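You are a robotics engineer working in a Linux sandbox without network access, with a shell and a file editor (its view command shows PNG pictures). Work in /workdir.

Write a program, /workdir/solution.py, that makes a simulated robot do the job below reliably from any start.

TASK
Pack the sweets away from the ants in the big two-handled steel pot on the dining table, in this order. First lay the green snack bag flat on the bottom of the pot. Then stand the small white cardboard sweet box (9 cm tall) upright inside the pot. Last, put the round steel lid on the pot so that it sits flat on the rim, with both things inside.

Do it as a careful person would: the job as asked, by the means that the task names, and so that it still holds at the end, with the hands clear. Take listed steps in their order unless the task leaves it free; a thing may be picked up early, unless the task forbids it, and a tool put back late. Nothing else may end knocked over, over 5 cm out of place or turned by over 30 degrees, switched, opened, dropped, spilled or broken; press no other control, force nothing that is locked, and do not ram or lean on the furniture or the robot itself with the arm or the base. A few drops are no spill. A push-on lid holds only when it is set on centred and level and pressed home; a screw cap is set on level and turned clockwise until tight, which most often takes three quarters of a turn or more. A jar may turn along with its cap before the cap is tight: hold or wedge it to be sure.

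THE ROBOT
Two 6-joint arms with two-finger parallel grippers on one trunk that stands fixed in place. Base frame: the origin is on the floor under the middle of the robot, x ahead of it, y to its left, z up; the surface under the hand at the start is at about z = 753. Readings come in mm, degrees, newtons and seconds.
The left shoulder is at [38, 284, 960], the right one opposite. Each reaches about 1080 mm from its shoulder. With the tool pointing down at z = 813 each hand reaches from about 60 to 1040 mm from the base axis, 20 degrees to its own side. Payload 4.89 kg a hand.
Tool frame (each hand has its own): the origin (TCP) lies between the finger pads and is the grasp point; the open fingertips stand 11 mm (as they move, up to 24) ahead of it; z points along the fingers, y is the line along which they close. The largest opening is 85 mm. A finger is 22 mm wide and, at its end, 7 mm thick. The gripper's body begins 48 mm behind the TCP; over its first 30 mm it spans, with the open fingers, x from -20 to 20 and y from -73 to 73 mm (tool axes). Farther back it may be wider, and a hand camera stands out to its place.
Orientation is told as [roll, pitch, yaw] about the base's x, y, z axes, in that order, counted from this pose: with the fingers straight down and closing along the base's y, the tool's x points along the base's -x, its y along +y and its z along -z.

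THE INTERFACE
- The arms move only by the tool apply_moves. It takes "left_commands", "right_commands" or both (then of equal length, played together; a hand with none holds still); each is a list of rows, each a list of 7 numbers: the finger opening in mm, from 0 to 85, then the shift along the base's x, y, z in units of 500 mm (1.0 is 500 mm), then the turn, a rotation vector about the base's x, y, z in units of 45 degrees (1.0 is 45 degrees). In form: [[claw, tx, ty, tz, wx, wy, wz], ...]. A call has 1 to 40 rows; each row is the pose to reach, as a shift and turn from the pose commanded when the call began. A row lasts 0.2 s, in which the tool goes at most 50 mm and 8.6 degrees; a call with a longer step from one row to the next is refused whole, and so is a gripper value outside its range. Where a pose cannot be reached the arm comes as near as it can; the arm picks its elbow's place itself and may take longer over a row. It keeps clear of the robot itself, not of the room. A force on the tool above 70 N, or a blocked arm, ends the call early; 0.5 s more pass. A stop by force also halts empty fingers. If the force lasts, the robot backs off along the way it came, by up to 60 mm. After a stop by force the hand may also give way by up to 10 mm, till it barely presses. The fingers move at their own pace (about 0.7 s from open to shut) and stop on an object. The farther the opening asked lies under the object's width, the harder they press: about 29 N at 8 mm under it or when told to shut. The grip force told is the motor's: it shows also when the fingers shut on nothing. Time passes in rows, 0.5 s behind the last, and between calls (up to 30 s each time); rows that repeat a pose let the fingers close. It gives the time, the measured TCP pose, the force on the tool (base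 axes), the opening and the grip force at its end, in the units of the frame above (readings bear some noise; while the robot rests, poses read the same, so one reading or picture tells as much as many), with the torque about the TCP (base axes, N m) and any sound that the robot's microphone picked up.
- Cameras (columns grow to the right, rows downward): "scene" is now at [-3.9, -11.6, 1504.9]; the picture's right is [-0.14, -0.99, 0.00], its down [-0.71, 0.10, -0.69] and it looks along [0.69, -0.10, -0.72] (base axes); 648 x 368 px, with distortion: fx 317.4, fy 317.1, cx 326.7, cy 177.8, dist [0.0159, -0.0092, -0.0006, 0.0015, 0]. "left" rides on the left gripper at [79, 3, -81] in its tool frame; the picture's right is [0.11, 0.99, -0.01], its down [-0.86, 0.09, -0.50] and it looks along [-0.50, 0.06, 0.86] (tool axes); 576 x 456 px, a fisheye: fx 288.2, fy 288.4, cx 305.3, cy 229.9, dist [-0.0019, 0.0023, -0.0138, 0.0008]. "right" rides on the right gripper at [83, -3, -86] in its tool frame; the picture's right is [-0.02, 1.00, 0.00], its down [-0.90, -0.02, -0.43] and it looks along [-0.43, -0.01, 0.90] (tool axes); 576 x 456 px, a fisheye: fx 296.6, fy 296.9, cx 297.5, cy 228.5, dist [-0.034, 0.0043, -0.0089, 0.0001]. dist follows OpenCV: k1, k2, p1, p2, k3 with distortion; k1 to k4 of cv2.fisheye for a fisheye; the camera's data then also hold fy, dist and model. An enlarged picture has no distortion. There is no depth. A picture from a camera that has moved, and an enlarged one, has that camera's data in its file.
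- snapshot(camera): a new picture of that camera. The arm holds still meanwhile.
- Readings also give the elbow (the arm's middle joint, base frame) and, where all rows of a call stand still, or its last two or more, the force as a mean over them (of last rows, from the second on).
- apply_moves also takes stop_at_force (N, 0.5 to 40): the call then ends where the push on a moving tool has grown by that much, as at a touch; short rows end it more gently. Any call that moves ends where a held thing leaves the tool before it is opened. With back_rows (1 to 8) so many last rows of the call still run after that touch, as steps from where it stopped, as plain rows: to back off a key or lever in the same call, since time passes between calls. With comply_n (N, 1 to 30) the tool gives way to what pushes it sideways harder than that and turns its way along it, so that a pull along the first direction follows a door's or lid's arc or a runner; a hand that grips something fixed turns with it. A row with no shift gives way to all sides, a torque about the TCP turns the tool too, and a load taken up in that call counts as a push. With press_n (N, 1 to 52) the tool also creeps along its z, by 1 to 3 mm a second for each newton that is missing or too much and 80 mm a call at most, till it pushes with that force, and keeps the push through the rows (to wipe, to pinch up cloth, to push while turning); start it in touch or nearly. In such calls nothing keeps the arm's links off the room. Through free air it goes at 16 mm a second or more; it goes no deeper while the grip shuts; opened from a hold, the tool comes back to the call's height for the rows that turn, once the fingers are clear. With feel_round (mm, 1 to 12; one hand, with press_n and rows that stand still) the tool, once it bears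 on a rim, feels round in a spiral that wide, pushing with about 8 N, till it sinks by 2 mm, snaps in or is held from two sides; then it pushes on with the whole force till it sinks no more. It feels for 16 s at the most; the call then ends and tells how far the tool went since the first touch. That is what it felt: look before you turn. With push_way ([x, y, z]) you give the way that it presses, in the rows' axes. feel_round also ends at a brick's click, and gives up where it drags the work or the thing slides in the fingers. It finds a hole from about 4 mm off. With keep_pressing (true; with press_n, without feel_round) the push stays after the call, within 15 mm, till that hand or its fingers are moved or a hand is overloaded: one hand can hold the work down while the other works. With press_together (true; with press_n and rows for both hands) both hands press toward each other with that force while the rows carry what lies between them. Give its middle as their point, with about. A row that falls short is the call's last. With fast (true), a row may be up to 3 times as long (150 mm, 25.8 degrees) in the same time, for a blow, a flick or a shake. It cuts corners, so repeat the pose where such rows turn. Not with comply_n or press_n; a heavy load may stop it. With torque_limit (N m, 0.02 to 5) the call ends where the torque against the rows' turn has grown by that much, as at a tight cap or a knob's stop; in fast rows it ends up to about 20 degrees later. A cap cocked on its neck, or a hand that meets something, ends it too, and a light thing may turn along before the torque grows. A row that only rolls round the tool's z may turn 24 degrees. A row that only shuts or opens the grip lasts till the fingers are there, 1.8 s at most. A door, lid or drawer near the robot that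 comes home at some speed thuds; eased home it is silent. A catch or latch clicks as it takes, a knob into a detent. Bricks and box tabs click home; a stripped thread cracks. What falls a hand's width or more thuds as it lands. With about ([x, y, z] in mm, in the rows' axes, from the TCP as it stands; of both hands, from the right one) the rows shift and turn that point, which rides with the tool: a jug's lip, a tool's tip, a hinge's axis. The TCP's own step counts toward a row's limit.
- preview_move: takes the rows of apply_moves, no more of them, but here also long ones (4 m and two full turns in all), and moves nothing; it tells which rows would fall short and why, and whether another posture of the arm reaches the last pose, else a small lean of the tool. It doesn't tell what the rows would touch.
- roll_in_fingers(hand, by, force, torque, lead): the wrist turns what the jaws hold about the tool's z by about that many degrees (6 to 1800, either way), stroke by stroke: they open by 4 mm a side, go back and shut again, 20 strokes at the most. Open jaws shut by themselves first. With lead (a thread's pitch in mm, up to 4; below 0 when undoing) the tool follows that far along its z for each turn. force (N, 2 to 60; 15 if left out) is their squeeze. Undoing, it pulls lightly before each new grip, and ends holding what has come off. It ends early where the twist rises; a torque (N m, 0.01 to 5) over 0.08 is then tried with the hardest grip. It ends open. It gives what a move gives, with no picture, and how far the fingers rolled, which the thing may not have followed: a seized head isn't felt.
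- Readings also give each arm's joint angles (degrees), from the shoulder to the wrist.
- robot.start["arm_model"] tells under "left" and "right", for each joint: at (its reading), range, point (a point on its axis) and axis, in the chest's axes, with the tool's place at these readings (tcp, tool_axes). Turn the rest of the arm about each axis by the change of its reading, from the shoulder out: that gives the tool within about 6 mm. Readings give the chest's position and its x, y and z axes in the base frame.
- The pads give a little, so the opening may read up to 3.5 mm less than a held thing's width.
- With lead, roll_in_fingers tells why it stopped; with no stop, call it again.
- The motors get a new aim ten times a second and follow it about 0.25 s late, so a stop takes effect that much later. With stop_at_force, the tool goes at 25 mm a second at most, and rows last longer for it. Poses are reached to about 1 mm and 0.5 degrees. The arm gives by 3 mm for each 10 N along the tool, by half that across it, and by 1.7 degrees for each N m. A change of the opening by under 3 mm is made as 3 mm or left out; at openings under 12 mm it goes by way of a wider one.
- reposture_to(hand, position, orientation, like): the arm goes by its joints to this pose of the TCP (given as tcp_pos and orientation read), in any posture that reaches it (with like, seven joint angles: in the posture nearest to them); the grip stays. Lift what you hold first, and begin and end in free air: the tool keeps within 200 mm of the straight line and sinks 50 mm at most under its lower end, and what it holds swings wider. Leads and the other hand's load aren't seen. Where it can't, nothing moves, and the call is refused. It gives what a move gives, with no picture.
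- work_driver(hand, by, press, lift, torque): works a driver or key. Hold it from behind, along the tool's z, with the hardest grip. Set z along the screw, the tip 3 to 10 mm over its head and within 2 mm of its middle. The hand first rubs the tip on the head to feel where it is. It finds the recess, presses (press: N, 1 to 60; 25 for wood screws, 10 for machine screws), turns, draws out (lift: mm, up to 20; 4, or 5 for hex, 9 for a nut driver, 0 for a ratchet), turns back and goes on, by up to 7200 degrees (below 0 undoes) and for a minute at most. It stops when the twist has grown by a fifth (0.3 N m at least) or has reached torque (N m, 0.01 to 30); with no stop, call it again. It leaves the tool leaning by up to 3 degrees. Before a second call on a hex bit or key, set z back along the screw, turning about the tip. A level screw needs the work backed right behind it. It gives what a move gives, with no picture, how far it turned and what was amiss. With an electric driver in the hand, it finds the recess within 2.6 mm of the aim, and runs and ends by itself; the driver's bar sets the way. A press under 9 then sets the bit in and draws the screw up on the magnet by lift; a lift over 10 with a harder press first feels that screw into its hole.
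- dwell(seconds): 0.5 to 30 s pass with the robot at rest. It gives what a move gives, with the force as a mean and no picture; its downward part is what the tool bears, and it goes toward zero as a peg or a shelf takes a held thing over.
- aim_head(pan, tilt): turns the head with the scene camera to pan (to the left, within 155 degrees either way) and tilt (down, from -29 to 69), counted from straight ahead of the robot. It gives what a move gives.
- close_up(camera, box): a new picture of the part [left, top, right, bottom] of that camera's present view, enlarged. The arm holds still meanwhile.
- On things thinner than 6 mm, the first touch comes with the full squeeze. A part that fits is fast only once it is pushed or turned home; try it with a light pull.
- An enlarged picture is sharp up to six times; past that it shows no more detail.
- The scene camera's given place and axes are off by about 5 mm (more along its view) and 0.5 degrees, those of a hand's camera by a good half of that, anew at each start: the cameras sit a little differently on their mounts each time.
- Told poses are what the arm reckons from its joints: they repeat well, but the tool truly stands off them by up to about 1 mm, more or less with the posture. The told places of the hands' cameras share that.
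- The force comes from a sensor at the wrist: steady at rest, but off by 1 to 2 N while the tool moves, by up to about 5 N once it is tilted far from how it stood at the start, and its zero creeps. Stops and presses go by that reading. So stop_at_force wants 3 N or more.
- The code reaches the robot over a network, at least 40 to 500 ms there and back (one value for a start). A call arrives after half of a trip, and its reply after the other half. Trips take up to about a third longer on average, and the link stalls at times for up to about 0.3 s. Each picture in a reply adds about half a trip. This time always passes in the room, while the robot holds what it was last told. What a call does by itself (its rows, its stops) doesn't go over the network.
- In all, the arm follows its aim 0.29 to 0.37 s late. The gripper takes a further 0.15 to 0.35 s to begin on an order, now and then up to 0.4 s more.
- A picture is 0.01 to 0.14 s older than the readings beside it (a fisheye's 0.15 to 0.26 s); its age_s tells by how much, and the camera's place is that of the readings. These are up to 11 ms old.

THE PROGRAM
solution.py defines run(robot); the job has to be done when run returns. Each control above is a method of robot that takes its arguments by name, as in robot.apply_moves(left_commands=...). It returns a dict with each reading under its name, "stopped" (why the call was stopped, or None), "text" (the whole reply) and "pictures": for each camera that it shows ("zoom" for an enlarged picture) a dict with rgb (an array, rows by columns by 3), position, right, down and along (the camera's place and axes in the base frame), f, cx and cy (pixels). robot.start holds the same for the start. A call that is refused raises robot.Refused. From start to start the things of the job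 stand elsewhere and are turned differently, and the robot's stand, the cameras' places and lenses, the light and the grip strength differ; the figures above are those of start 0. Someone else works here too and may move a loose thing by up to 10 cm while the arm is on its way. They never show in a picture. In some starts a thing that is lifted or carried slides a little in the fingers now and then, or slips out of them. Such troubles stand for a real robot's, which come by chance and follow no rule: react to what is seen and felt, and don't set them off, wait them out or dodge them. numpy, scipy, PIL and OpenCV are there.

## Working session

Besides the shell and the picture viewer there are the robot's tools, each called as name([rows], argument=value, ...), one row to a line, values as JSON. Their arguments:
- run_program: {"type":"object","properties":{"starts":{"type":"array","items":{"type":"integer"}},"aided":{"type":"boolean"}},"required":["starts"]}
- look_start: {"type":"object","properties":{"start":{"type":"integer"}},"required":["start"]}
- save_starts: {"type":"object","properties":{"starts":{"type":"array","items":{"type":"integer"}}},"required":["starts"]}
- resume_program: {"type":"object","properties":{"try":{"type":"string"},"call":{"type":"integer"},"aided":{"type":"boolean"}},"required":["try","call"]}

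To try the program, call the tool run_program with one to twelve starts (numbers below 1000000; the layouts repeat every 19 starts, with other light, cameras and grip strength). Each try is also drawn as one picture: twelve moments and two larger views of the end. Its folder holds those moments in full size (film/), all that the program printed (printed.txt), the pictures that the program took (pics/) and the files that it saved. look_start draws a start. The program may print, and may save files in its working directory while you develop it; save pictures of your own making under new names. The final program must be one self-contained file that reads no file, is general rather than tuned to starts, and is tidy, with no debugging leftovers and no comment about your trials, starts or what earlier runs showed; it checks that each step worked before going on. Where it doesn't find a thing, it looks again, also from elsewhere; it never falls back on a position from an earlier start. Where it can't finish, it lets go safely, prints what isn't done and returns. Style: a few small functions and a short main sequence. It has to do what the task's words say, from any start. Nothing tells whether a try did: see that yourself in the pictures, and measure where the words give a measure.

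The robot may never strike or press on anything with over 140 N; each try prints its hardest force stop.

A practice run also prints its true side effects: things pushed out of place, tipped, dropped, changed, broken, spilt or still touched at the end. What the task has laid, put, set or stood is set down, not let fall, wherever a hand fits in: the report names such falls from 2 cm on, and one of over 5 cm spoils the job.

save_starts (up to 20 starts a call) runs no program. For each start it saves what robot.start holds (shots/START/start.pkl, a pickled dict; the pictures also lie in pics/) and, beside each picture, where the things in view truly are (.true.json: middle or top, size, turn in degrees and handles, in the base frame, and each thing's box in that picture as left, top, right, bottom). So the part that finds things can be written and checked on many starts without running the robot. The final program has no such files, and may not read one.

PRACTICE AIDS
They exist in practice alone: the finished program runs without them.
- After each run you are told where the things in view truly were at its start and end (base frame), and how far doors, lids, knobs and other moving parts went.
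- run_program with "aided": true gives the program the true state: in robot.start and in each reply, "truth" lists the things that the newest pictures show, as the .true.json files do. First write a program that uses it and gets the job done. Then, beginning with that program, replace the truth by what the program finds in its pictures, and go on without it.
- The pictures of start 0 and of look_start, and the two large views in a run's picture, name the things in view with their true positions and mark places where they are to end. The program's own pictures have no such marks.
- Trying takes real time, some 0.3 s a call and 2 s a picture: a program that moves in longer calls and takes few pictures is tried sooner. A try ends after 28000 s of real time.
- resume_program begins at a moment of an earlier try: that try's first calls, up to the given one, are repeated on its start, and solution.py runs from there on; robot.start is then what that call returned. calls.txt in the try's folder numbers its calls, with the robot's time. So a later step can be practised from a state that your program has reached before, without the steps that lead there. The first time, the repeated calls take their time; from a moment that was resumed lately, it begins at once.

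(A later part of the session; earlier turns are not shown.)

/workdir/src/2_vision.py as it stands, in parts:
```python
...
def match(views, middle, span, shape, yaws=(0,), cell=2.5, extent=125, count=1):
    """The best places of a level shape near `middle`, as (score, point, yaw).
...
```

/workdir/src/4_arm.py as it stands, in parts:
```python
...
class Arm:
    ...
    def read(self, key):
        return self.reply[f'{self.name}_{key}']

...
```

View /workdir/dev/open_pots.png

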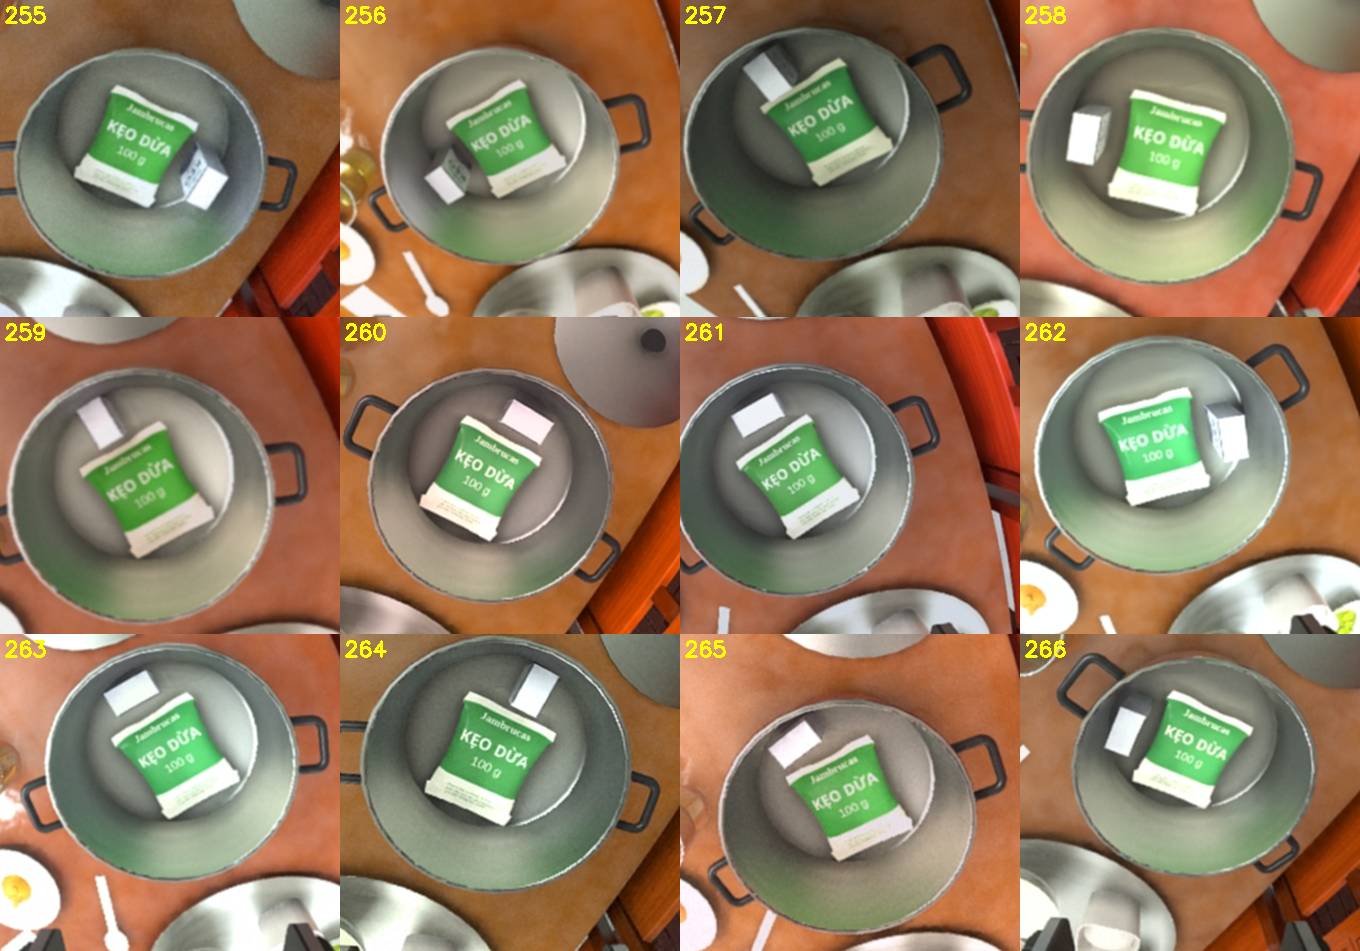

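View /workdir/runs/065_start265/film.png

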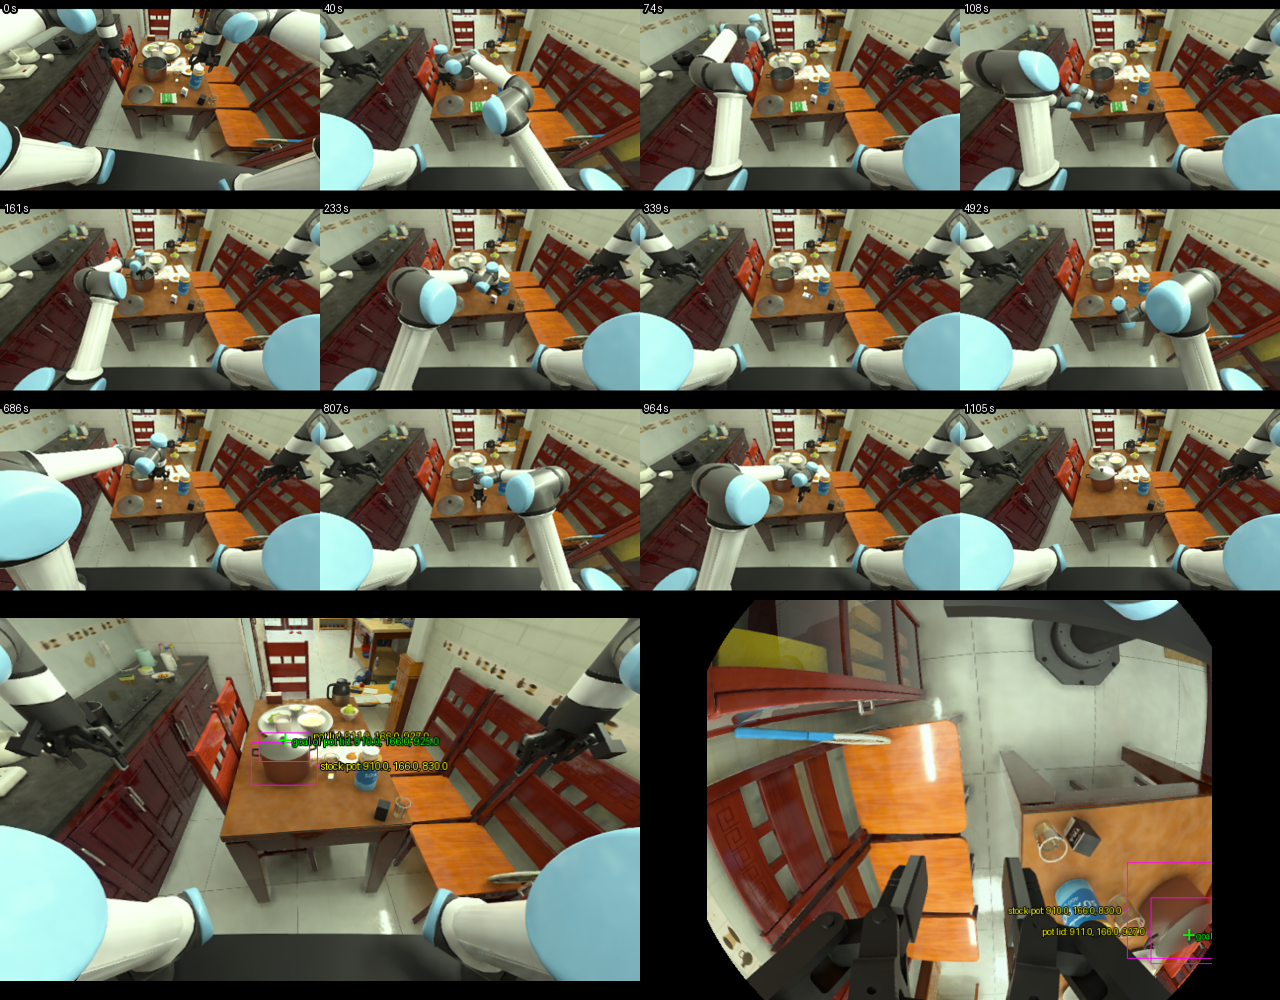

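```bash
cd /workdir; cat dev/mk.sh; cat dev/trace.py; ls dev/*.py | tr '\n' ' '; echo; sed -n 185,250p runs/065_start265/calls.txt | tr '\n' ';'
```

```text
cd /workdir; cat src/[1-5]*.py "$@" > solution.py; python -c "import ast;ast.parse(open('solution.py').read())"; wc -l solution.py


# ================= DEV TRACE (appended for practice only)
import json, traceback
_LOG=[]; _J={}; _T={}
class _R:
    def __init__(s,r): s._r=r
    def __getattr__(s,k): return getattr(s._r,k)
    def snapshot(s,**k): return s.note(s._r.snapshot(**k))
    def close_up(s,**k): return s.note(s._r.close_up(**k))
    def note(s,r):
        _T.clear(); _T.update({t['name']:t for t in r.get('truth') or [] if 'centre' in t}); return r
def _truth(f):
    t=_T.get(dict(see_pot='stock pot',see_lid='pot lid',see_bag='coconut candy bag',see_box='sweet box')[f])
    return '' if not t else '| T %s %s'%(t['centre'],'top %d z %s'%(t['top_z']-_J['job'].table,[int(c[2]-_J['job'].table) for c in t['corners']]) if 'corners' in t else 'yaw %s tilt %s'%(t['yaw'],t['tilt']))
def _t(): return round(max(a.reply['t'] for a in _J['job'].arms))
def _f(x): return None if x is None else np.round(x,1).tolist()
_vi=View.__init__
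def _vinit(self,picture,error):
    _vi(self,picture,error); self.n=len(_LOG)
    cv2.imwrite(f'v{self.n:02d}.png',picture['rgb'][...,::-1])
    _LOG.append(dict(pic={k:(v.tolist() if hasattr(v,'tolist') else v) for k,v in picture.items() if k!='rgb'},err=error,pose=None,truth=dict(_T)))
View.__init__=_vinit
_hh=View.hide_hand
def _hide(self,pose,width): _hh(self,pose,width); _LOG[self.n].update(pose=pose.tolist(),width=width)
View.hide_hand=_hide
_S=[]
_fit=fit
def fit(*a,**k):
    r=_fit(*a,**k); _S.append(round(float(r[1]),2)); _J['fit']=r[0]
    if k.get('calibrate'): print(_t(),'cal',_f(r[0]),_S[-1],_f(a[0][0].error))
    return r
_match=match
def match(*a,**k):
    r=_match(*a,**k); _S.append('m%.2f'%r[0][0]); return r
def _wrap_see(f):
    def g(views,near,span):
        _S.clear(); r=f(views,near,span); print(_t(),f.__name__,'v%d+%d'%(views[0].n,len(views)),_f(r),*_S,_truth(f.__name__) if len(views)>1 else '')
        _J['calls'].append((f.__name__,[v.n for v in views],_f(near),span)); return r
    return g
see_pot,see_lid,see_bag,see_box=map(_wrap_see,(see_pot,see_lid,see_bag,see_box))
_un=Job.in_place
def _conf(self,view,outline,thing,*a):
    r=_un(self,view,outline,thing,*a); print(_t(),'unmoved',outline.__name__,'v%d'%view.n,r,_S[-1],_f((_J['fit']-thing)[:2]),'F',[x.read('finger_force') for x in self.arms]); return r
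Job.in_place=_conf
_bp=Job.choose
def _ch(self,name,plans):
    plans=list(plans); r=_bp(self,name,plans); print(_t(),'plan',name,round(max(p[0] for p in plans),1),r[0].name,*[np.round(x).astype(int).tolist() for x in r[1:]]); return r
Job.choose=_ch
_play=Arm.play
def _pl(self,poses,widths,**o):
    _J['poses'].append((_t(),self.name,np.round(poses,1),widths[-1],'stop_at_force' in o))
    try: return _play(self,poses,widths,**o)
    finally:
        if self.reply.get('stopped'): print(_t(),'STOP',self.name,'left',_f((self.pose-poses[-1])[:3]),_f(self.read('ft_force')),'' if 'stop_at_force' in o else self.reply['stopped'])
        elif 'reach' in self.reply.get('text',''): print(_t(),'REACH',_f(poses[-1]),_f(self.pose),[l[:200] for l in self.reply['text'].split('\n') if 'reach' in l])
        if 'heard' in self.reply.get('text',''): print(_t(),[l[:200] for l in self.reply['text'].split('\n') if 'heard' in l])
Arm.play=_pl
_gr=Arm.grip
def _grip(self,w): r=_gr(self,w); print(_t(),'grip',_f(w),r,self.read('finger_force')); return r
Arm.grip=_grip
_nip=Arm.nip
def _nip2(self): print(_t(),'grip 1.8',self.read('width'),self.read('finger_force')); return _nip(self)
Arm.nip=_nip2
_bip=Job.box_in_pot
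def _bip2(self,views):
    if self.box_as_set is not None:
        b,s=_fit(views,box_outline,self.box_as_set,[5, 5, 1, 8, 0.3, 0.3, 0.3, 2, 2], (7, 5, 3, 2)); print(_t(),'as_set',round(s,2),_f(b-self.box_as_set))
    return _bip(self,views)
Job.box_in_pot=_bip2
_ji=Job.__init__
def _jinit(self,robot): _ji(self,robot); _J['job']=self
Job.__init__=_jinit
_run=run
def run(robot):
    _J['calls']=[]; _J['poses']=[]
    with open('out.txt','w') as f, contextlib.redirect_stdout(f):
        try: _run(_R(robot))
        except Exception: print(traceback.format_exc())
    json.dump(dict(views=_LOG,calls=_J['calls'],poses=_J['poses']),open('log2.json','w'),default=lambda a:a.tolist())
    print(*[l for l in open('out.txt') if not l[0].isdigit()],sep='',end='')
dev/a1.py dev/chair.py dev/clr.py dev/d2.py dev/data.py dev/depth.py dev/drops.py dev/e1.py dev/e2.py dev/e3.py dev/e4.py dev/e5.py dev/ed.py dev/final.py dev/grid.py dev/hang.py dev/inpot.py dev/keys.py dev/lib.py dev/mkstep.py dev/modes.py dev/mont.py dev/pick.py dev/reg.py dev/sheet.py dev/st.py dev/sum2.py dev/summ.py dev/t10.py dev/t11.py dev/t12.py dev/t13.py dev/t14.py dev/t15.py dev/t16.py dev/t2.py dev/t3.py dev/t4.py dev/t5.py dev/t6.py dev/t7.py dev/t8.py dev/t9.py dev/t_bagz.py dev/t_cal.py dev/t_hold.py dev/t_obs.py dev/t_plan.py dev/trace.py dev/x_bag.py dev/x_carry.py dev/x_crack.py dev/x_force.py dev/x_force2.py dev/x_keys.py dev/x_lay.py dev/x_m.py dev/x_modes.py dev/x_pat.py dev/x_pinch.py dev/x_potmove.py dev/x_resume.py dev/x_resume2.py dev/x_side.py dev/x_soft.py dev/x_stuck.py dev/x_stuck_full.py dev/x_swivel.py dev/x_var.py 
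185 563.3 s apply_moves;186 568.5 s apply_moves;187 568.9 s close_up;188 574.5 s apply_moves;189 575.0 s snapshot;190 579.9 s apply_moves;191 580.3 s snapshot;192 583.8 s apply_moves;193 584.1 s snapshot;194 592.7 s apply_moves;195 593.3 s snapshot;196 595.6 s apply_moves;197 596.0 s snapshot;198 598.7 s apply_moves;199 599.2 s snapshot;200 602.1 s apply_moves;201 602.6 s snapshot;202 614.1 s apply_moves;203 622.2 s apply_moves;204 622.6 s snapshot;205 625.6 s apply_moves;206 626.1 s snapshot;207 628.5 s apply_moves;208 631.1 s apply_moves;209 633.0 s apply_moves;210 638.1 s apply_moves;211 638.5 s close_up;212 644.3 s apply_moves;213 644.8 s snapshot;214 649.7 s apply_moves;215 650.4 s snapshot;216 653.7 s apply_moves;217 654.3 s snapshot;218 662.6 s apply_moves;219 663.0 s snapshot;220 665.4 s apply_moves;221 665.9 s snapshot;222 668.6 s apply_moves;223 669.0 s snapshot;224 671.8 s apply_moves;225 672.2 s snapshot;226 686.3 s apply_moves;227 694.4 s apply_moves;228 694.8 s snapshot;229 697.9 s apply_moves;230 698.3 s snapshot;231 701.3 s apply_moves;232 703.2 s apply_moves;233 707.1 s apply_moves;234 712.2 s apply_moves;235 712.6 s close_up;236 718.4 s apply_moves;237 718.8 s snapshot;238 723.7 s apply_moves;239 724.1 s snapshot;240 727.5 s apply_moves;241 728.0 s snapshot;242 737.5 s apply_moves;243 742.5 s apply_moves;244 743.0 s snapshot;245 745.3 s apply_moves;246 745.8 s snapshot;247 748.5 s apply_moves;248 749.0 s snapshot;249 751.7 s apply_moves;250 752.2 s snapshot;
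```

```bash
cd /workdir; cp solution.py dev/solution_final_v7.py; sh dev/mk.sh dev/trace.py
```

```text
1186 solution.py
```

run_program(starts=[265], aided=true)

```text
start 265: the program ran to its end; ended at 454 s after 162 calls; force stops 0; side effects: none; picture: runs/066_start265/film.png
truly, at the start (base frame, mm): coconut candy bag middle [616.0, 7.0, 769.0]; sweet box middle [672.0, -122.0, 797.0], turned 56.0 degrees; pot lid middle [648.0, 254.0, 776.0], turned 85.0 degrees; stock pot middle [910.0, 166.0, 830.0], turned 101.0 degrees; vitamin tub middle [806.0, -220.0, 938.0], turned 137.0 degrees; tea box middle [608.0, -261.0, 795.0], turned 158.0 degrees; small glass middle [613.0, -338.0, 798.0], turned 83.0 degrees; milk powder tin middle [810.0, -223.0, 836.0], turned 137.0 degrees
truly, at the end (base frame, mm): pot lid middle [909.0, 166.0, 927.0], turned 83.0 degrees; stock pot middle [910.0, 166.0, 830.0], turned 101.0 degrees
Trouble: the lid is no longer where it was.
Done.
```

```bash
cd /workdir; sh dev/mk.sh; cmp solution.py dev/solution_final_v7.py; grep -E "grip|see_box|plan|STOP" runs/066_start265/out.txt | cut -c1-230; cat dev/x_resume.py; echo; cat dev/x_resume2.py
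```

```text
1105 solution.py
91 plan bag 66.7 left [606, 94, 789, -52, 0, 7] [608, 75, 756] [0, 1, 0] 1
115 STOP left left [0.2, 0.0, 9.5] [-0.3, -1.4, 0.1] 
117 STOP left left [0.2, 0.2, 9.6] [-0.2, -0.9, -0.1] 
124 grip 1.8 1.5 0.0
126 grip 6.8 7.0 0.0
129 grip 1.8 1.5 0.4
131 grip 6.8 7.0 0.0
133 grip 1.8 1.9 0.0
135 grip 6.8 5.9 0.0
138 grip 1.8 1.5 0.0
141 grip 6.8 7.0 0.2
143 grip 1.8 1.9 0.0
145 grip 6.8 5.9 0.1
148 grip 1.8 2.2 0.0
150 grip 6.8 6.3 0.0
156 grip 1.8 1.5 0.0
158 grip 6.8 7.8 0.1
161 grip 1.8 1.1 1.2
191 grip 32 32.6 0.1
214 see_box v21+1 [658.3, -116.4, 799.6, 53.7, 46.9, 28.1, 84.5, 0.0, -0.0] m1.41 1.0 0.42 m1.09 0.53 0.54 m0.97 0.65 0.42 
234 see_box v25+4 [671.4, -123.1, 798.1, 55.3, 46.8, 28.1, 84.4, 0.5, 0.1] m1.36 0.9 0.69 m0.66 0.24 0.36 m0.65 0.2 0.11 | T [672.0, -122.0, 797.0] yaw 56.0 tilt 0
246 plan box 12.9 left [668, -121, 843, 0, -16, -35] 47 [839, 140, 849, 0, -16, -160]
266 grip 41.3 46.2 11.1
294 STOP left left [-0.2, -0.4, 9.9] [-0.2, -0.6, -0.2] 
295 STOP left left [-0.2, -0.4, 9.9] [-0.4, -0.2, -0.1] 
297 grip 56.8 57.0 0.0
321 see_box v34+3 [833.8, 137.0, 803.8, 110.4, 46.9, 28.1, 84.5, 0.5, 0.4] m1.31 0.75 0.39 m0.84 0.34 0.44 m1.23 0.47 0.34 | T [835.0, 138.0, 802.0] yaw -70.0 tilt 0
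337 plan lid -8 left [646, 254, 801, 0, -9, -16] [909, 166, 952, 0, -9, -17]
371 see_box v43+3 [834.2, 137.5, 804.3, 111.3, 47.1, 28.3, 84.9, -0.4, 0.1] m1.32 0.69 0.41 m0.83 0.3 0.45 m1.26 0.48 0.37 | T [835.0, 138.0, 802.0] yaw -70.0 tilt 0
388 plan lid -8 left [644, 204, 801, 0, -9, -20] [909, 166, 953, 0, -9, -17]
407 grip 20.0 31.4 19.5
422 STOP left left [0.2, -0.5, 20.3] [-0.1, 0.2, -1.9] 
424 STOP left left [0.2, 0.1, 20.1] [-0.1, 0.5, -2.0] 
426 grip 70 70.3 0.0

_ji2=Job.__init__
def _jinit2(self,robot):
    _ji2(self,robot); self.tried['box'].append(np.zeros((3,3)))
Job.__init__=_jinit2
_sb=stand_box
def stand_box(job):
    """stand the box"""
    if job.free_place is None: job.free_place=job.lid_place+[-45,-250,0]
    _sb(job)


_lay=lay_bag
def lay_bag(job):
    """lay"""
    if job.free_place is None: job.free_place=job.lid_place+[-45,-250,0]; job.pinches=1
    _lay(job)
def stand_box(job):
    """box"""
    raise Lost('enough')
ROUNDS=6
```

```bash
cd /workdir; cat > solution.py <<'EOF'
def run(robot):
    s = robot.start
    print(s['t'], s['stopped'], [(a, s[a + '_tcp_pos'], s[a + '_orientation'], s[a + '_width'], s[a + '_finger_force']) for a in ('left', 'right')])
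    print([l for l in s['text'].split('\n') if 'heard' in l or 'sound' in l])
EOF
sed -n 84,186p runs/065_start265/calls.txt | sed 's/apply_moves/m/; s/snapshot/S/; s/close_up/Z/; s/ s / /' | tr '\n' ';'
```

```text
84 241.8 m;85 244.6 m;86 250.2 m;87 250.6 Z;88 256.2 m;89 256.7 S;90 261.7 m;91 262.1 S;92 265.7 m;93 266.1 S;94 274.4 m;95 274.9 S;96 277.2 m;97 277.6 S;98 280.4 m;99 280.9 S;100 283.7 m;101 284.2 S;102 297.2 m;103 307.8 m;104 308.2 S;105 314.1 m;106 314.5 Z;107 319.9 m;108 320.4 S;109 325.3 m;110 325.7 S;111 329.1 m;112 329.5 S;113 339.3 m;114 343.6 m;115 344.0 S;116 346.3 m;117 346.8 S;118 349.5 m;119 350.1 S;120 352.8 m;121 353.3 S;122 366.3 m;123 371.5 m;124 381.7 m;125 382.1 S;126 385.0 m;127 385.4 S;128 388.5 m;129 390.4 m;130 392.9 m;131 396.7 m;132 402.1 m;133 402.6 Z;134 408.1 m;135 408.7 S;136 413.6 m;137 414.0 S;138 417.3 m;139 417.7 S;140 426.0 m;141 426.5 S;142 428.8 m;143 429.2 S;144 431.9 m;145 432.3 S;146 435.1 m;147 435.7 S;148 447.9 m;149 454.8 m;150 465.4 m;151 465.8 S;152 468.8 m;153 469.2 S;154 472.0 m;155 473.8 m;156 475.7 m;157 482.0 m;158 484.4 m;159 492.0 m;160 493.7 m;161 495.8 m;162 498.2 m;163 503.1 m;164 503.5 Z;165 508.5 m;166 508.9 S;167 513.9 m;168 514.4 S;169 517.7 m;170 518.1 S;171 526.4 m;172 526.8 S;173 529.2 m;174 529.6 S;175 532.3 m;176 532.8 S;177 535.7 m;178 536.1 S;179 547.0 m;180 555.1 m;181 555.6 S;182 558.4 m;183 558.8 S;184 561.4 m;185 563.3 m;186 568.5 m;
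```

resume_program(try="065_start265", call=207)

```text
start 265: the program ran to its end; ended at 629 s after 0 calls; force stops 0; side effects: gum box is still touched; picture: runs/067_start265/film.png
truly, at the start (base frame, mm): coconut candy bag middle [616.0, 7.0, 769.0]; sweet box middle [672.0, -122.0, 797.0], turned 56.0 degrees; pot lid middle [648.0, 254.0, 776.0], turned 85.0 degrees; stock pot middle [910.0, 166.0, 830.0], turned 101.0 degrees; vitamin tub middle [806.0, -220.0, 938.0], turned 137.0 degrees; tea box middle [608.0, -261.0, 795.0], turned 158.0 degrees; small glass middle [613.0, -338.0, 798.0], turned 83.0 degrees; milk powder tin middle [810.0, -223.0, 836.0], turned 137.0 degrees
truly, at the end (base frame, mm): coconut candy bag middle [929.0, 168.0, 774.0]; sweet box middle [615.0, 6.0, 797.0], turned -88.0 degrees; pot lid middle [648.0, 254.0, 776.0], turned 85.0 degrees; stock pot middle [910.0, 166.0, 830.0], turned 101.0 degrees; tea box middle [608.0, -261.0, 795.0], turned 158.0 degrees; tea glass middle [873.0, -55.0, 810.0], turned 105.0 degrees; milk powder tin middle [810.0, -223.0, 836.0], turned 137.0 degrees; vitamin tub middle [806.0, -220.0, 938.0], turned 137.0 degrees; small glass middle [613.0, -338.0, 798.0], turned 83.0 degrees
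628.5 None [('left', [609.9, 6.0, 842.4], [0.2, -15.9, 2.7], 46.2, 9.1), ('right', [420.3, -500.3, 1173.2], [0.1, -0.3, 0.1], 58.1, 0.1)]
[]
```

resume_program(try="065_start265", call=209)

```text
start 265: the program ran to its end; ended at 635 s after 0 calls; force stops 0; side effects: none; picture: runs/068_start265/film.png
truly, at the start (base frame, mm): coconut candy bag middle [616.0, 7.0, 769.0]; sweet box middle [672.0, -122.0, 797.0], turned 56.0 degrees; pot lid middle [648.0, 254.0, 776.0], turned 85.0 degrees; stock pot middle [910.0, 166.0, 830.0], turned 101.0 degrees; vitamin tub middle [806.0, -220.0, 938.0], turned 137.0 degrees; tea box middle [608.0, -261.0, 795.0], turned 158.0 degrees; small glass middle [613.0, -338.0, 798.0], turned 83.0 degrees; milk powder tin middle [810.0, -223.0, 836.0], turned 137.0 degrees
truly, at the end (base frame, mm): sweet box middle [668.0, 53.0, 797.0], turned -172.0 degrees; pot lid middle [648.0, 254.0, 776.0], turned 85.0 degrees; stock pot middle [910.0, 166.0, 830.0], turned 101.0 degrees; tea glass middle [873.0, -55.0, 810.0], turned 105.0 degrees; vitamin tub middle [806.0, -220.0, 938.0], turned 137.0 degrees; milk powder tin middle [810.0, -223.0, 836.0], turned 137.0 degrees; tea box middle [608.0, -261.0, 795.0], turned 158.0 degrees; small glass middle [613.0, -338.0, 798.0], turned 83.0 degrees; omelette plate middle [1025.0, -177.0, 768.0], turned 96.0 degrees
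634.9 stopped in row 18 (left hand): the held thing left the tool; the commanded pose is now the measured one [('left', [686.7, 46.0, 887.2], [-3.3, -4.5, -103.0], 41.1, 0.2), ('right', [420.3, -500.2, 1173.3], [0.1, -0.4, 0.1], 58.1, 0.0)]
[]
```

resume_program(try="065_start265", call=232)

```text
start 265: the program ran to its end; ended at 701 s after 0 calls; force stops 0; side effects: none; picture: runs/069_start265/film.png
truly, at the start (base frame, mm): coconut candy bag middle [616.0, 7.0, 769.0]; sweet box middle [672.0, -122.0, 797.0], turned 56.0 degrees; pot lid middle [648.0, 254.0, 776.0], turned 85.0 degrees; stock pot middle [910.0, 166.0, 830.0], turned 101.0 degrees; vitamin tub middle [806.0, -220.0, 938.0], turned 137.0 degrees; tea box middle [608.0, -261.0, 795.0], turned 158.0 degrees; small glass middle [613.0, -338.0, 798.0], turned 83.0 degrees; milk powder tin middle [810.0, -223.0, 836.0], turned 137.0 degrees
truly, at the end (base frame, mm): coconut candy bag middle [929.0, 168.0, 774.0]; sweet box middle [614.0, 4.0, 797.0], turned -86.0 degrees; pot lid middle [648.0, 254.0, 776.0], turned 85.0 degrees; stock pot middle [910.0, 166.0, 830.0], turned 101.0 degrees
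700.5 None [('left', [559.5, 291.0, 936.9], [14.4, -48.0, -163.3], 42.2, 0.2), ('right', [420.3, -500.1, 1173.3], [0.1, -0.3, 0.1], 58.1, 0.0)]
[]
```

resume_program(try="065_start265", call=233)

```text
start 265: the program ran to its end; ended at 708 s after 0 calls; force stops 0; side effects: none; picture: runs/070_start265/film.png
truly, at the start (base frame, mm): coconut candy bag middle [616.0, 7.0, 769.0]; sweet box middle [672.0, -122.0, 797.0], turned 56.0 degrees; pot lid middle [648.0, 254.0, 776.0], turned 85.0 degrees; stock pot middle [910.0, 166.0, 830.0], turned 101.0 degrees; vitamin tub middle [806.0, -220.0, 938.0], turned 137.0 degrees; tea box middle [608.0, -261.0, 795.0], turned 158.0 degrees; small glass middle [613.0, -338.0, 798.0], turned 83.0 degrees; milk powder tin middle [810.0, -223.0, 836.0], turned 137.0 degrees
truly, at the end (base frame, mm): coconut candy bag middle [929.0, 168.0, 774.0]; sweet box middle [614.0, 4.0, 797.0], turned -86.0 degrees; pot lid middle [648.0, 254.0, 776.0], turned 85.0 degrees; stock pot middle [910.0, 166.0, 830.0], turned 101.0 degrees; tall vase middle [226.0, -897.0, 1265.0], turned 95.0 degrees
707.9 None [('left', [675.1, 352.9, 959.5], [14.0, -48.0, 34.1], 42.2, 0.2), ('right', [420.2, -500.1, 1173.3], [0.1, -0.4, 0.1], 58.1, 0.0)]
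[]
```

```bash
cd /workdir; sh dev/mk.sh; cmp solution.py dev/solution_final_v7.py; cat > dev/slipstat.py <<'EOF'
import glob,re,numpy as np
rows=[]
for f in sorted(glob.glob('/workdir/runs/*/out.txt')):
    L=open(f).read().split('\n'); cur=None
    for l in L:
        m=re.match(r'\d+ plan (\w+) \S+ (\w+) (\[.*?\]) (\S+)',l)
        if m: cur=dict(run=f.split('/')[3],name=m[1],arm=m[2],F=None,slip=0,w=m[4]); rows.append(cur); continue
        if cur is None: continue
        m=re.match(r'\d+ grip (\S+) (\S+) (\S+)$',l)
        if m and cur['F'] is None: cur.update(ask=float(m[1]),got=float(m[2]),F=float(m[3]))
        if 'slipped' in l or 'left the tool' in l: cur['slip']=1
for name in ('box','lid'):
    R=[r for r in rows if r['name']==name and r['F'] and r['F']>1]
    print(name,len(R),sum(r['slip'] for r in R))
    for lo,hi in [(1,6),(6,8),(8,10),(10,12),(12,14),(14,17),(17,21),(21,26),(26,60)]:
        S=[r for r in R if lo<=r['F']<hi]
        if S: print('  F',lo,hi,len(S),sum(r['slip'] for r in S), '| wide',sum(r['got']>38 for r in S),sum(r['slip'] for r in S if r['got']>38))
    import collections
    c=collections.Counter(r['run'] for r in R if r['slip']); print(collections.Counter(c.values()),[k for k,v in c.items() if v>1])
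EOF
python dev/slipstat.py; cat dev/x_force.py | head -40; grep -l -i "crush\|dent" runs/*/printed.txt | head
```

```text
1105 solution.py
box 204 21
  F 8 10 2 0 | wide 1 0
  F 10 12 12 3 | wide 11 3
  F 12 14 31 4 | wide 28 4
  F 14 17 37 1 | wide 28 0
  F 17 21 73 9 | wide 38 3
  F 21 26 39 2 | wide 28 2
  F 26 60 10 2 | wide 7 1
Counter({1: 10, 2: 2, 3: 1, 4: 1}) ['028_start48', '040_start83', '041_start108', '053_start215']
lid 133 12
  F 17 21 9 3 | wide 0 0
  F 21 26 30 3 | wide 0 0
  F 26 60 94 6 | wide 0 0
Counter({1: 8, 2: 2}) ['030_start73', '053_start212']


# ================= forced mishaps (practice only)
_DONE=set(); _MODE={}
def _once(k):
    if k in _MODE['m'] and k not in _DONE: _DONE.add(k); print('FORCE',k); return True
def _drop(arm):
    arm.taken_at=None; arm.grip(min(85,arm.read('width')+25)); raise Trouble('forced drop')
_pb=pinch_bag
def pinch_bag(job,arm,*a):
    _pb(job,arm,*a)
    if _once('bag_low'): _drop(arm)
    if _once('bag_high'): arm.move(shifted(arm.pose,[40,0,120])); _drop(arm)
_take=take
def take(job,arm,name,*a):
    _take(job,arm,name,*a)
    def tilt(v):
        p=shifted(arm.pose,25*UP); arm.move(np.r_[p[:3],angles_of(turn_of(p[3:])*turn_about(np.array(v)))],slack=50)
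    if name=='box':
        if _once('box_x'): tilt([28,0,0]); _drop(arm)
        if _once('box_y'): tilt([0,-40,0]); _drop(arm)
        if _once('box_high'): arm.move(arm.leaned(shifted(arm.pose,150*UP))); _drop(arm)
        for f in (0,3,5,7):
            if _once('carry%d'%f):
                p=arm.pose; arm.travel(arm.leaned(np.r_[p[:2]+f/10*(job.pot[:2]-p[:2]),CARRY_HEIGHT-(0 if f else 120),p[3:]]),CARRY_HEIGHT-(0 if f else 120),step=30); _drop(arm)
    if name=='lid':
        for f in (3,6):
            if _once('lidc%d'%f):
                p=arm.pose; arm.travel(np.r_[p[:2]+f/10*(job.pot[:2]-p[:2]),job.pot[2]+96,p[3:]],job.pot[2]+96,step=25); _drop(arm)
        if _once('lid_high'): arm.move(shifted(arm.pose,130*UP)); _drop(arm)
_sd=Arm.set_down
def _set(arm,pose,width):
    job=_J['job']
    if width!=70 and flat_length(pose[:3]-job.pot[:3])<120:
        for h in (100,140,180):
            if _once('pot%d'%h):
                p=arm.leaned(shifted(pose,h*UP+h/12*way(bearing(job.pot[:3]-pose[:3]))),[0,0,60]); arm.move(p,step=15); _drop(arm)
        if _once('box_pot_low'): arm.move(shifted(pose,50*UP+20*way(bearing(job.pot[:3]-pose[:3]))),step=10); _drop(arm)
    if width==70:
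        for d in (8,25,70):
```

```bash
cd /workdir; for r in 028_start48 040_start83 041_start108 053_start215; do echo == $r; grep -E "plan (box|lid)|grip [2-4][0-9]\.|slipped|FORCE" runs/$r/out.txt | cut -c1-110; done
```

```text
== 028_start48
167 plan box 11.2 left [678, -246, 831, 0, -24, 26] 28 [895, 72, 836, 0, -24, 57]
178 grip 20.5 27.8 18.4
FORCE carry0
220 plan box -12.1 right [720, -317, 773, 23, -1, -60] 48 [556, -164, 775, 0, 0, 164]
236 grip 40.5 50.7 29.3
Trouble: the load slipped out of the fingers.
275 plan box -11.0 right [718, -323, 774, -12, 0, 104] 47 [556, -164, 775, 0, 0, -16]
292 grip 40.1 48.8 24.6
354 plan box 0.5 right [533, -157, 766, 1, 46, 165] 47 [562, -166, 825, 0, -45, -16]
372 grip 40.4 46.2 18.0
Trouble: the load slipped out of the fingers.
430 plan box 13.7 left [584, -168, 827, 0, 24, -17] 48 [894, 68, 833, 0, 24, -123]
440 grip 40.5 46.2 16.3
499 plan lid -11 left [604, 100, 786, 0, -12, -30] [875, 9, 937, 0, -12, -27]
507 grip 20.0 31.4 30.8
FORCE lidc6
544 plan lid -11 left [619, 83, 786, 0, -12, -31] [875, 9, 937, 0, -12, -27]
552 grip 20.0 31.4 31.1
== 040_start83
158 plan box 15.3 right [455, -345, 845, 0, -24, 16] 49 [819, 15, 851, 0, -24, 80]
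181 grip 43.3 48.1 13.8
Trouble: the load slipped out of the fingers.
218 plan box -7.7 right [518, -361, 786, 0, 31, 150] 49 [491, -208, 788, 0, 30, -23]
248 grip 43.4 48.1 14.5
309 plan box 0.6 right [441, -188, 778, 0, 47, 158] 49 [474, -201, 844, 0, -45, -23]
339 grip 43.8 48.1 11.6
Trouble: the load slipped out of the fingers.
379 plan box 0.7 right [460, -177, 778, -1, 46, 142] 49 [474, -201, 844, 0, -45, -23]
408 grip 43.9 48.3 11.7
Trouble: the load slipped out of the fingers.
460 plan box -8.4 left [658, -165, 787, 0, 27, -145] 49 [507, -215, 788, 0, 30, -23]
482 grip 43.2 48.1 14.0
545 plan box 0.6 right [445, -188, 780, 0, 36, 156] 49 [473, -201, 842, 0, -55, -23]
574 grip 43.9 48.1 11.8
636 plan box 15.5 right [490, -209, 845, 0, 24, -24] 49 [820, 15, 851, 0, 24, -100]
661 grip 43.1 48.1 14.1
728 plan lid 1 right [532, 46, 802, -1, 0, 45] [807, -57, 953, 0, 0, 26]
747 grip 20.0 31.5 24.0
== 041_start108
155 plan box 12.1 right [456, -386, 830, 0, 25, 63] 49 [791, -144, 836, 0, 24, 76]
179 grip 43.3 48.0 17.2
Trouble: the load slipped out of the fingers.
228 plan box -17.5 left [542, -386, 785, 0, 15, 157] 29 [518, -235, 786, 0, 15, -24]
250 grip 23.9 28.8 17.3
275 grip 39.4 40.0 0.1
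323 plan box -17.4 left [511, -231, 785, 0, -15, -24] 29 [509, -231, 786, 0, -15, -24]
343 grip 23.9 28.8 17.9
Trouble: the load slipped out of the fingers.
391 plan box -16.8 left [513, -237, 786, 0, 0, -27] 29 [513, -233, 787, 0, 0, -24]
441 plan box -16.6 right [595, -276, 785, 0, 15, -26] 29 [518, -235, 786, 0, 15, -24]
468 grip 23.9 28.8 17.7
Trouble: the load slipped out of the fingers.
514 plan box -16.5 left [589, -273, 784, 0, -30, -23] 29 [489, -222, 785, 0, -30, -24]
536 grip 23.8 28.8 17.1
Trouble: the load slipped out of the fingers.
587 plan box -16.9 left [513, -232, 786, 0, 0, -24] 29 [513, -233, 787, 0, 0, -24]
607 grip 23.9 28.8 17.7
624 grip 39.4 40.0 0.0
671 plan box -17.3 left [509, -234, 785, 11, -15, -27] 29 [509, -231, 786, 0, -15, -24]
692 grip 23.9 28.8 17.2
710 grip 39.4 40.0 0.1
757 plan box -17.3 left [510, -231, 785, 0, -15, -24] 29 [509, -231, 786, 0, -15, -24]
778 grip 23.9 28.8 17.5
790 grip 39.4 40.0 0.0
837 plan box -17.4 left [508, -234, 784, 13, -30, -30] 29 [505, -229, 785, 0, -30, -24]
858 grip 23.9 28.8 17.8
875 grip 39.4 40.0 0.1
923 plan box -17.4 left [512, -236, 786, 11, 0, -24] 29 [513, -233, 787, 0, 0, -24]
944 grip 23.9 28.8 18.0
960 grip 39.4 40.0 0.1
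1008 plan box -17.3 left [506, -228, 783, 0, -30, -24] 29 [505, -229, 785, 0, -30, -24]
1028 grip 23.9 28.8 17.8
1045 grip 39.4 40.0 0.1
1081 plan box -17.3 right [505, -229, 784, 0, 30, 156] 29 [489, -221, 785, 0, 30, -24]
1154 plan box -17.4 left [511, -235, 786, -11, 0, 156] 29 [481, -218, 787, 0, 0, -24]
1177 grip 23.9 28.8 18.5
1198 grip 39.4 40.0 0.0
1234 plan box -16.9 right [515, -233, 786, 0, 0, 155] 29 [481, -218, 787, 0, 0, -24]
1263 grip 23.9 28.8 17.8
1278 grip 39.4 40.0 0.1
1312 plan box -16.9 right [526, -238, 786, 0, 0, 156] 29 [481, -218, 787, 0, 0, -24]
1342 grip 23.9 28.8 17.7
1362 grip 39.4 40.0 0.0
1398 plan box -16.7 right [508, -235, 786, -11, 15, 152] 29 [485, -220, 786, 0, 15, -24]
1428 grip 23.9 28.8 17.7
1450 grip 39.4 40.0 0.2
1496 plan box -17.3 left [508, -234, 785, 11, -15, -27] 29 [509, -231, 786, 0, -15, -24]
1518 grip 23.9 28.8 17.7
1535 grip 39.4 40.0 0.0
1582 plan box -16.8 left [512, -235, 786, 11, 0, -25] 29 [513, -233, 787, 0, 0, -24]
1603 grip 23.9 28.8 17.3
1620 grip 39.4 40.0 0.0
1656 plan box -17.3 right [509, -230, 785, 0, 15, 156] 29 [485, -220, 786, 0, 15, -24]
1685 grip 23.9 28.8 17.6
1707 grip 39.4 40.0 0.0
== 053_start215
178 plan box 3.5 right [601, -301, 846, 0, 0, -25] 30 [826, 24, 851, 0, 0, 12]
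201 grip 24.1 29.2 14.0
Trouble: the load slipped out of the fingers.
242 plan box 0.5 right [658, -101, 777, -2, 38, 81] 49 [578, -91, 837, 0, -55, -9]
268 grip 43.6 49.2 13.1
271 FORCED at [604.5, -94.8, 817.6, -2.3, 37.7, 81.4]
312 plan box 1.1 right [609, -84, 775, -1, 47, 69] 49 [580, -91, 839, 0, -45, -9]
339 grip 43.7 48.8 13.5
Trouble: the load slipped out of the fingers.
378 plan box 1.1 right [587, -83, 778, -1, 37, 74] 49 [578, -91, 837, 0, -55, -9]
404 grip 43.7 48.8 12.3
473 plan box 7.8 left [594, -94, 843, 0, 0, -9] 49 [830, 35, 848, 0, 0, 4]
491 grip 43.9 48.8 11.0
547 plan lid -14 left [640, 153, 797, 0, -15, -25] [898, 41, 947, 0, -15, -24]
564 grip 20.0 31.6 29.6
```

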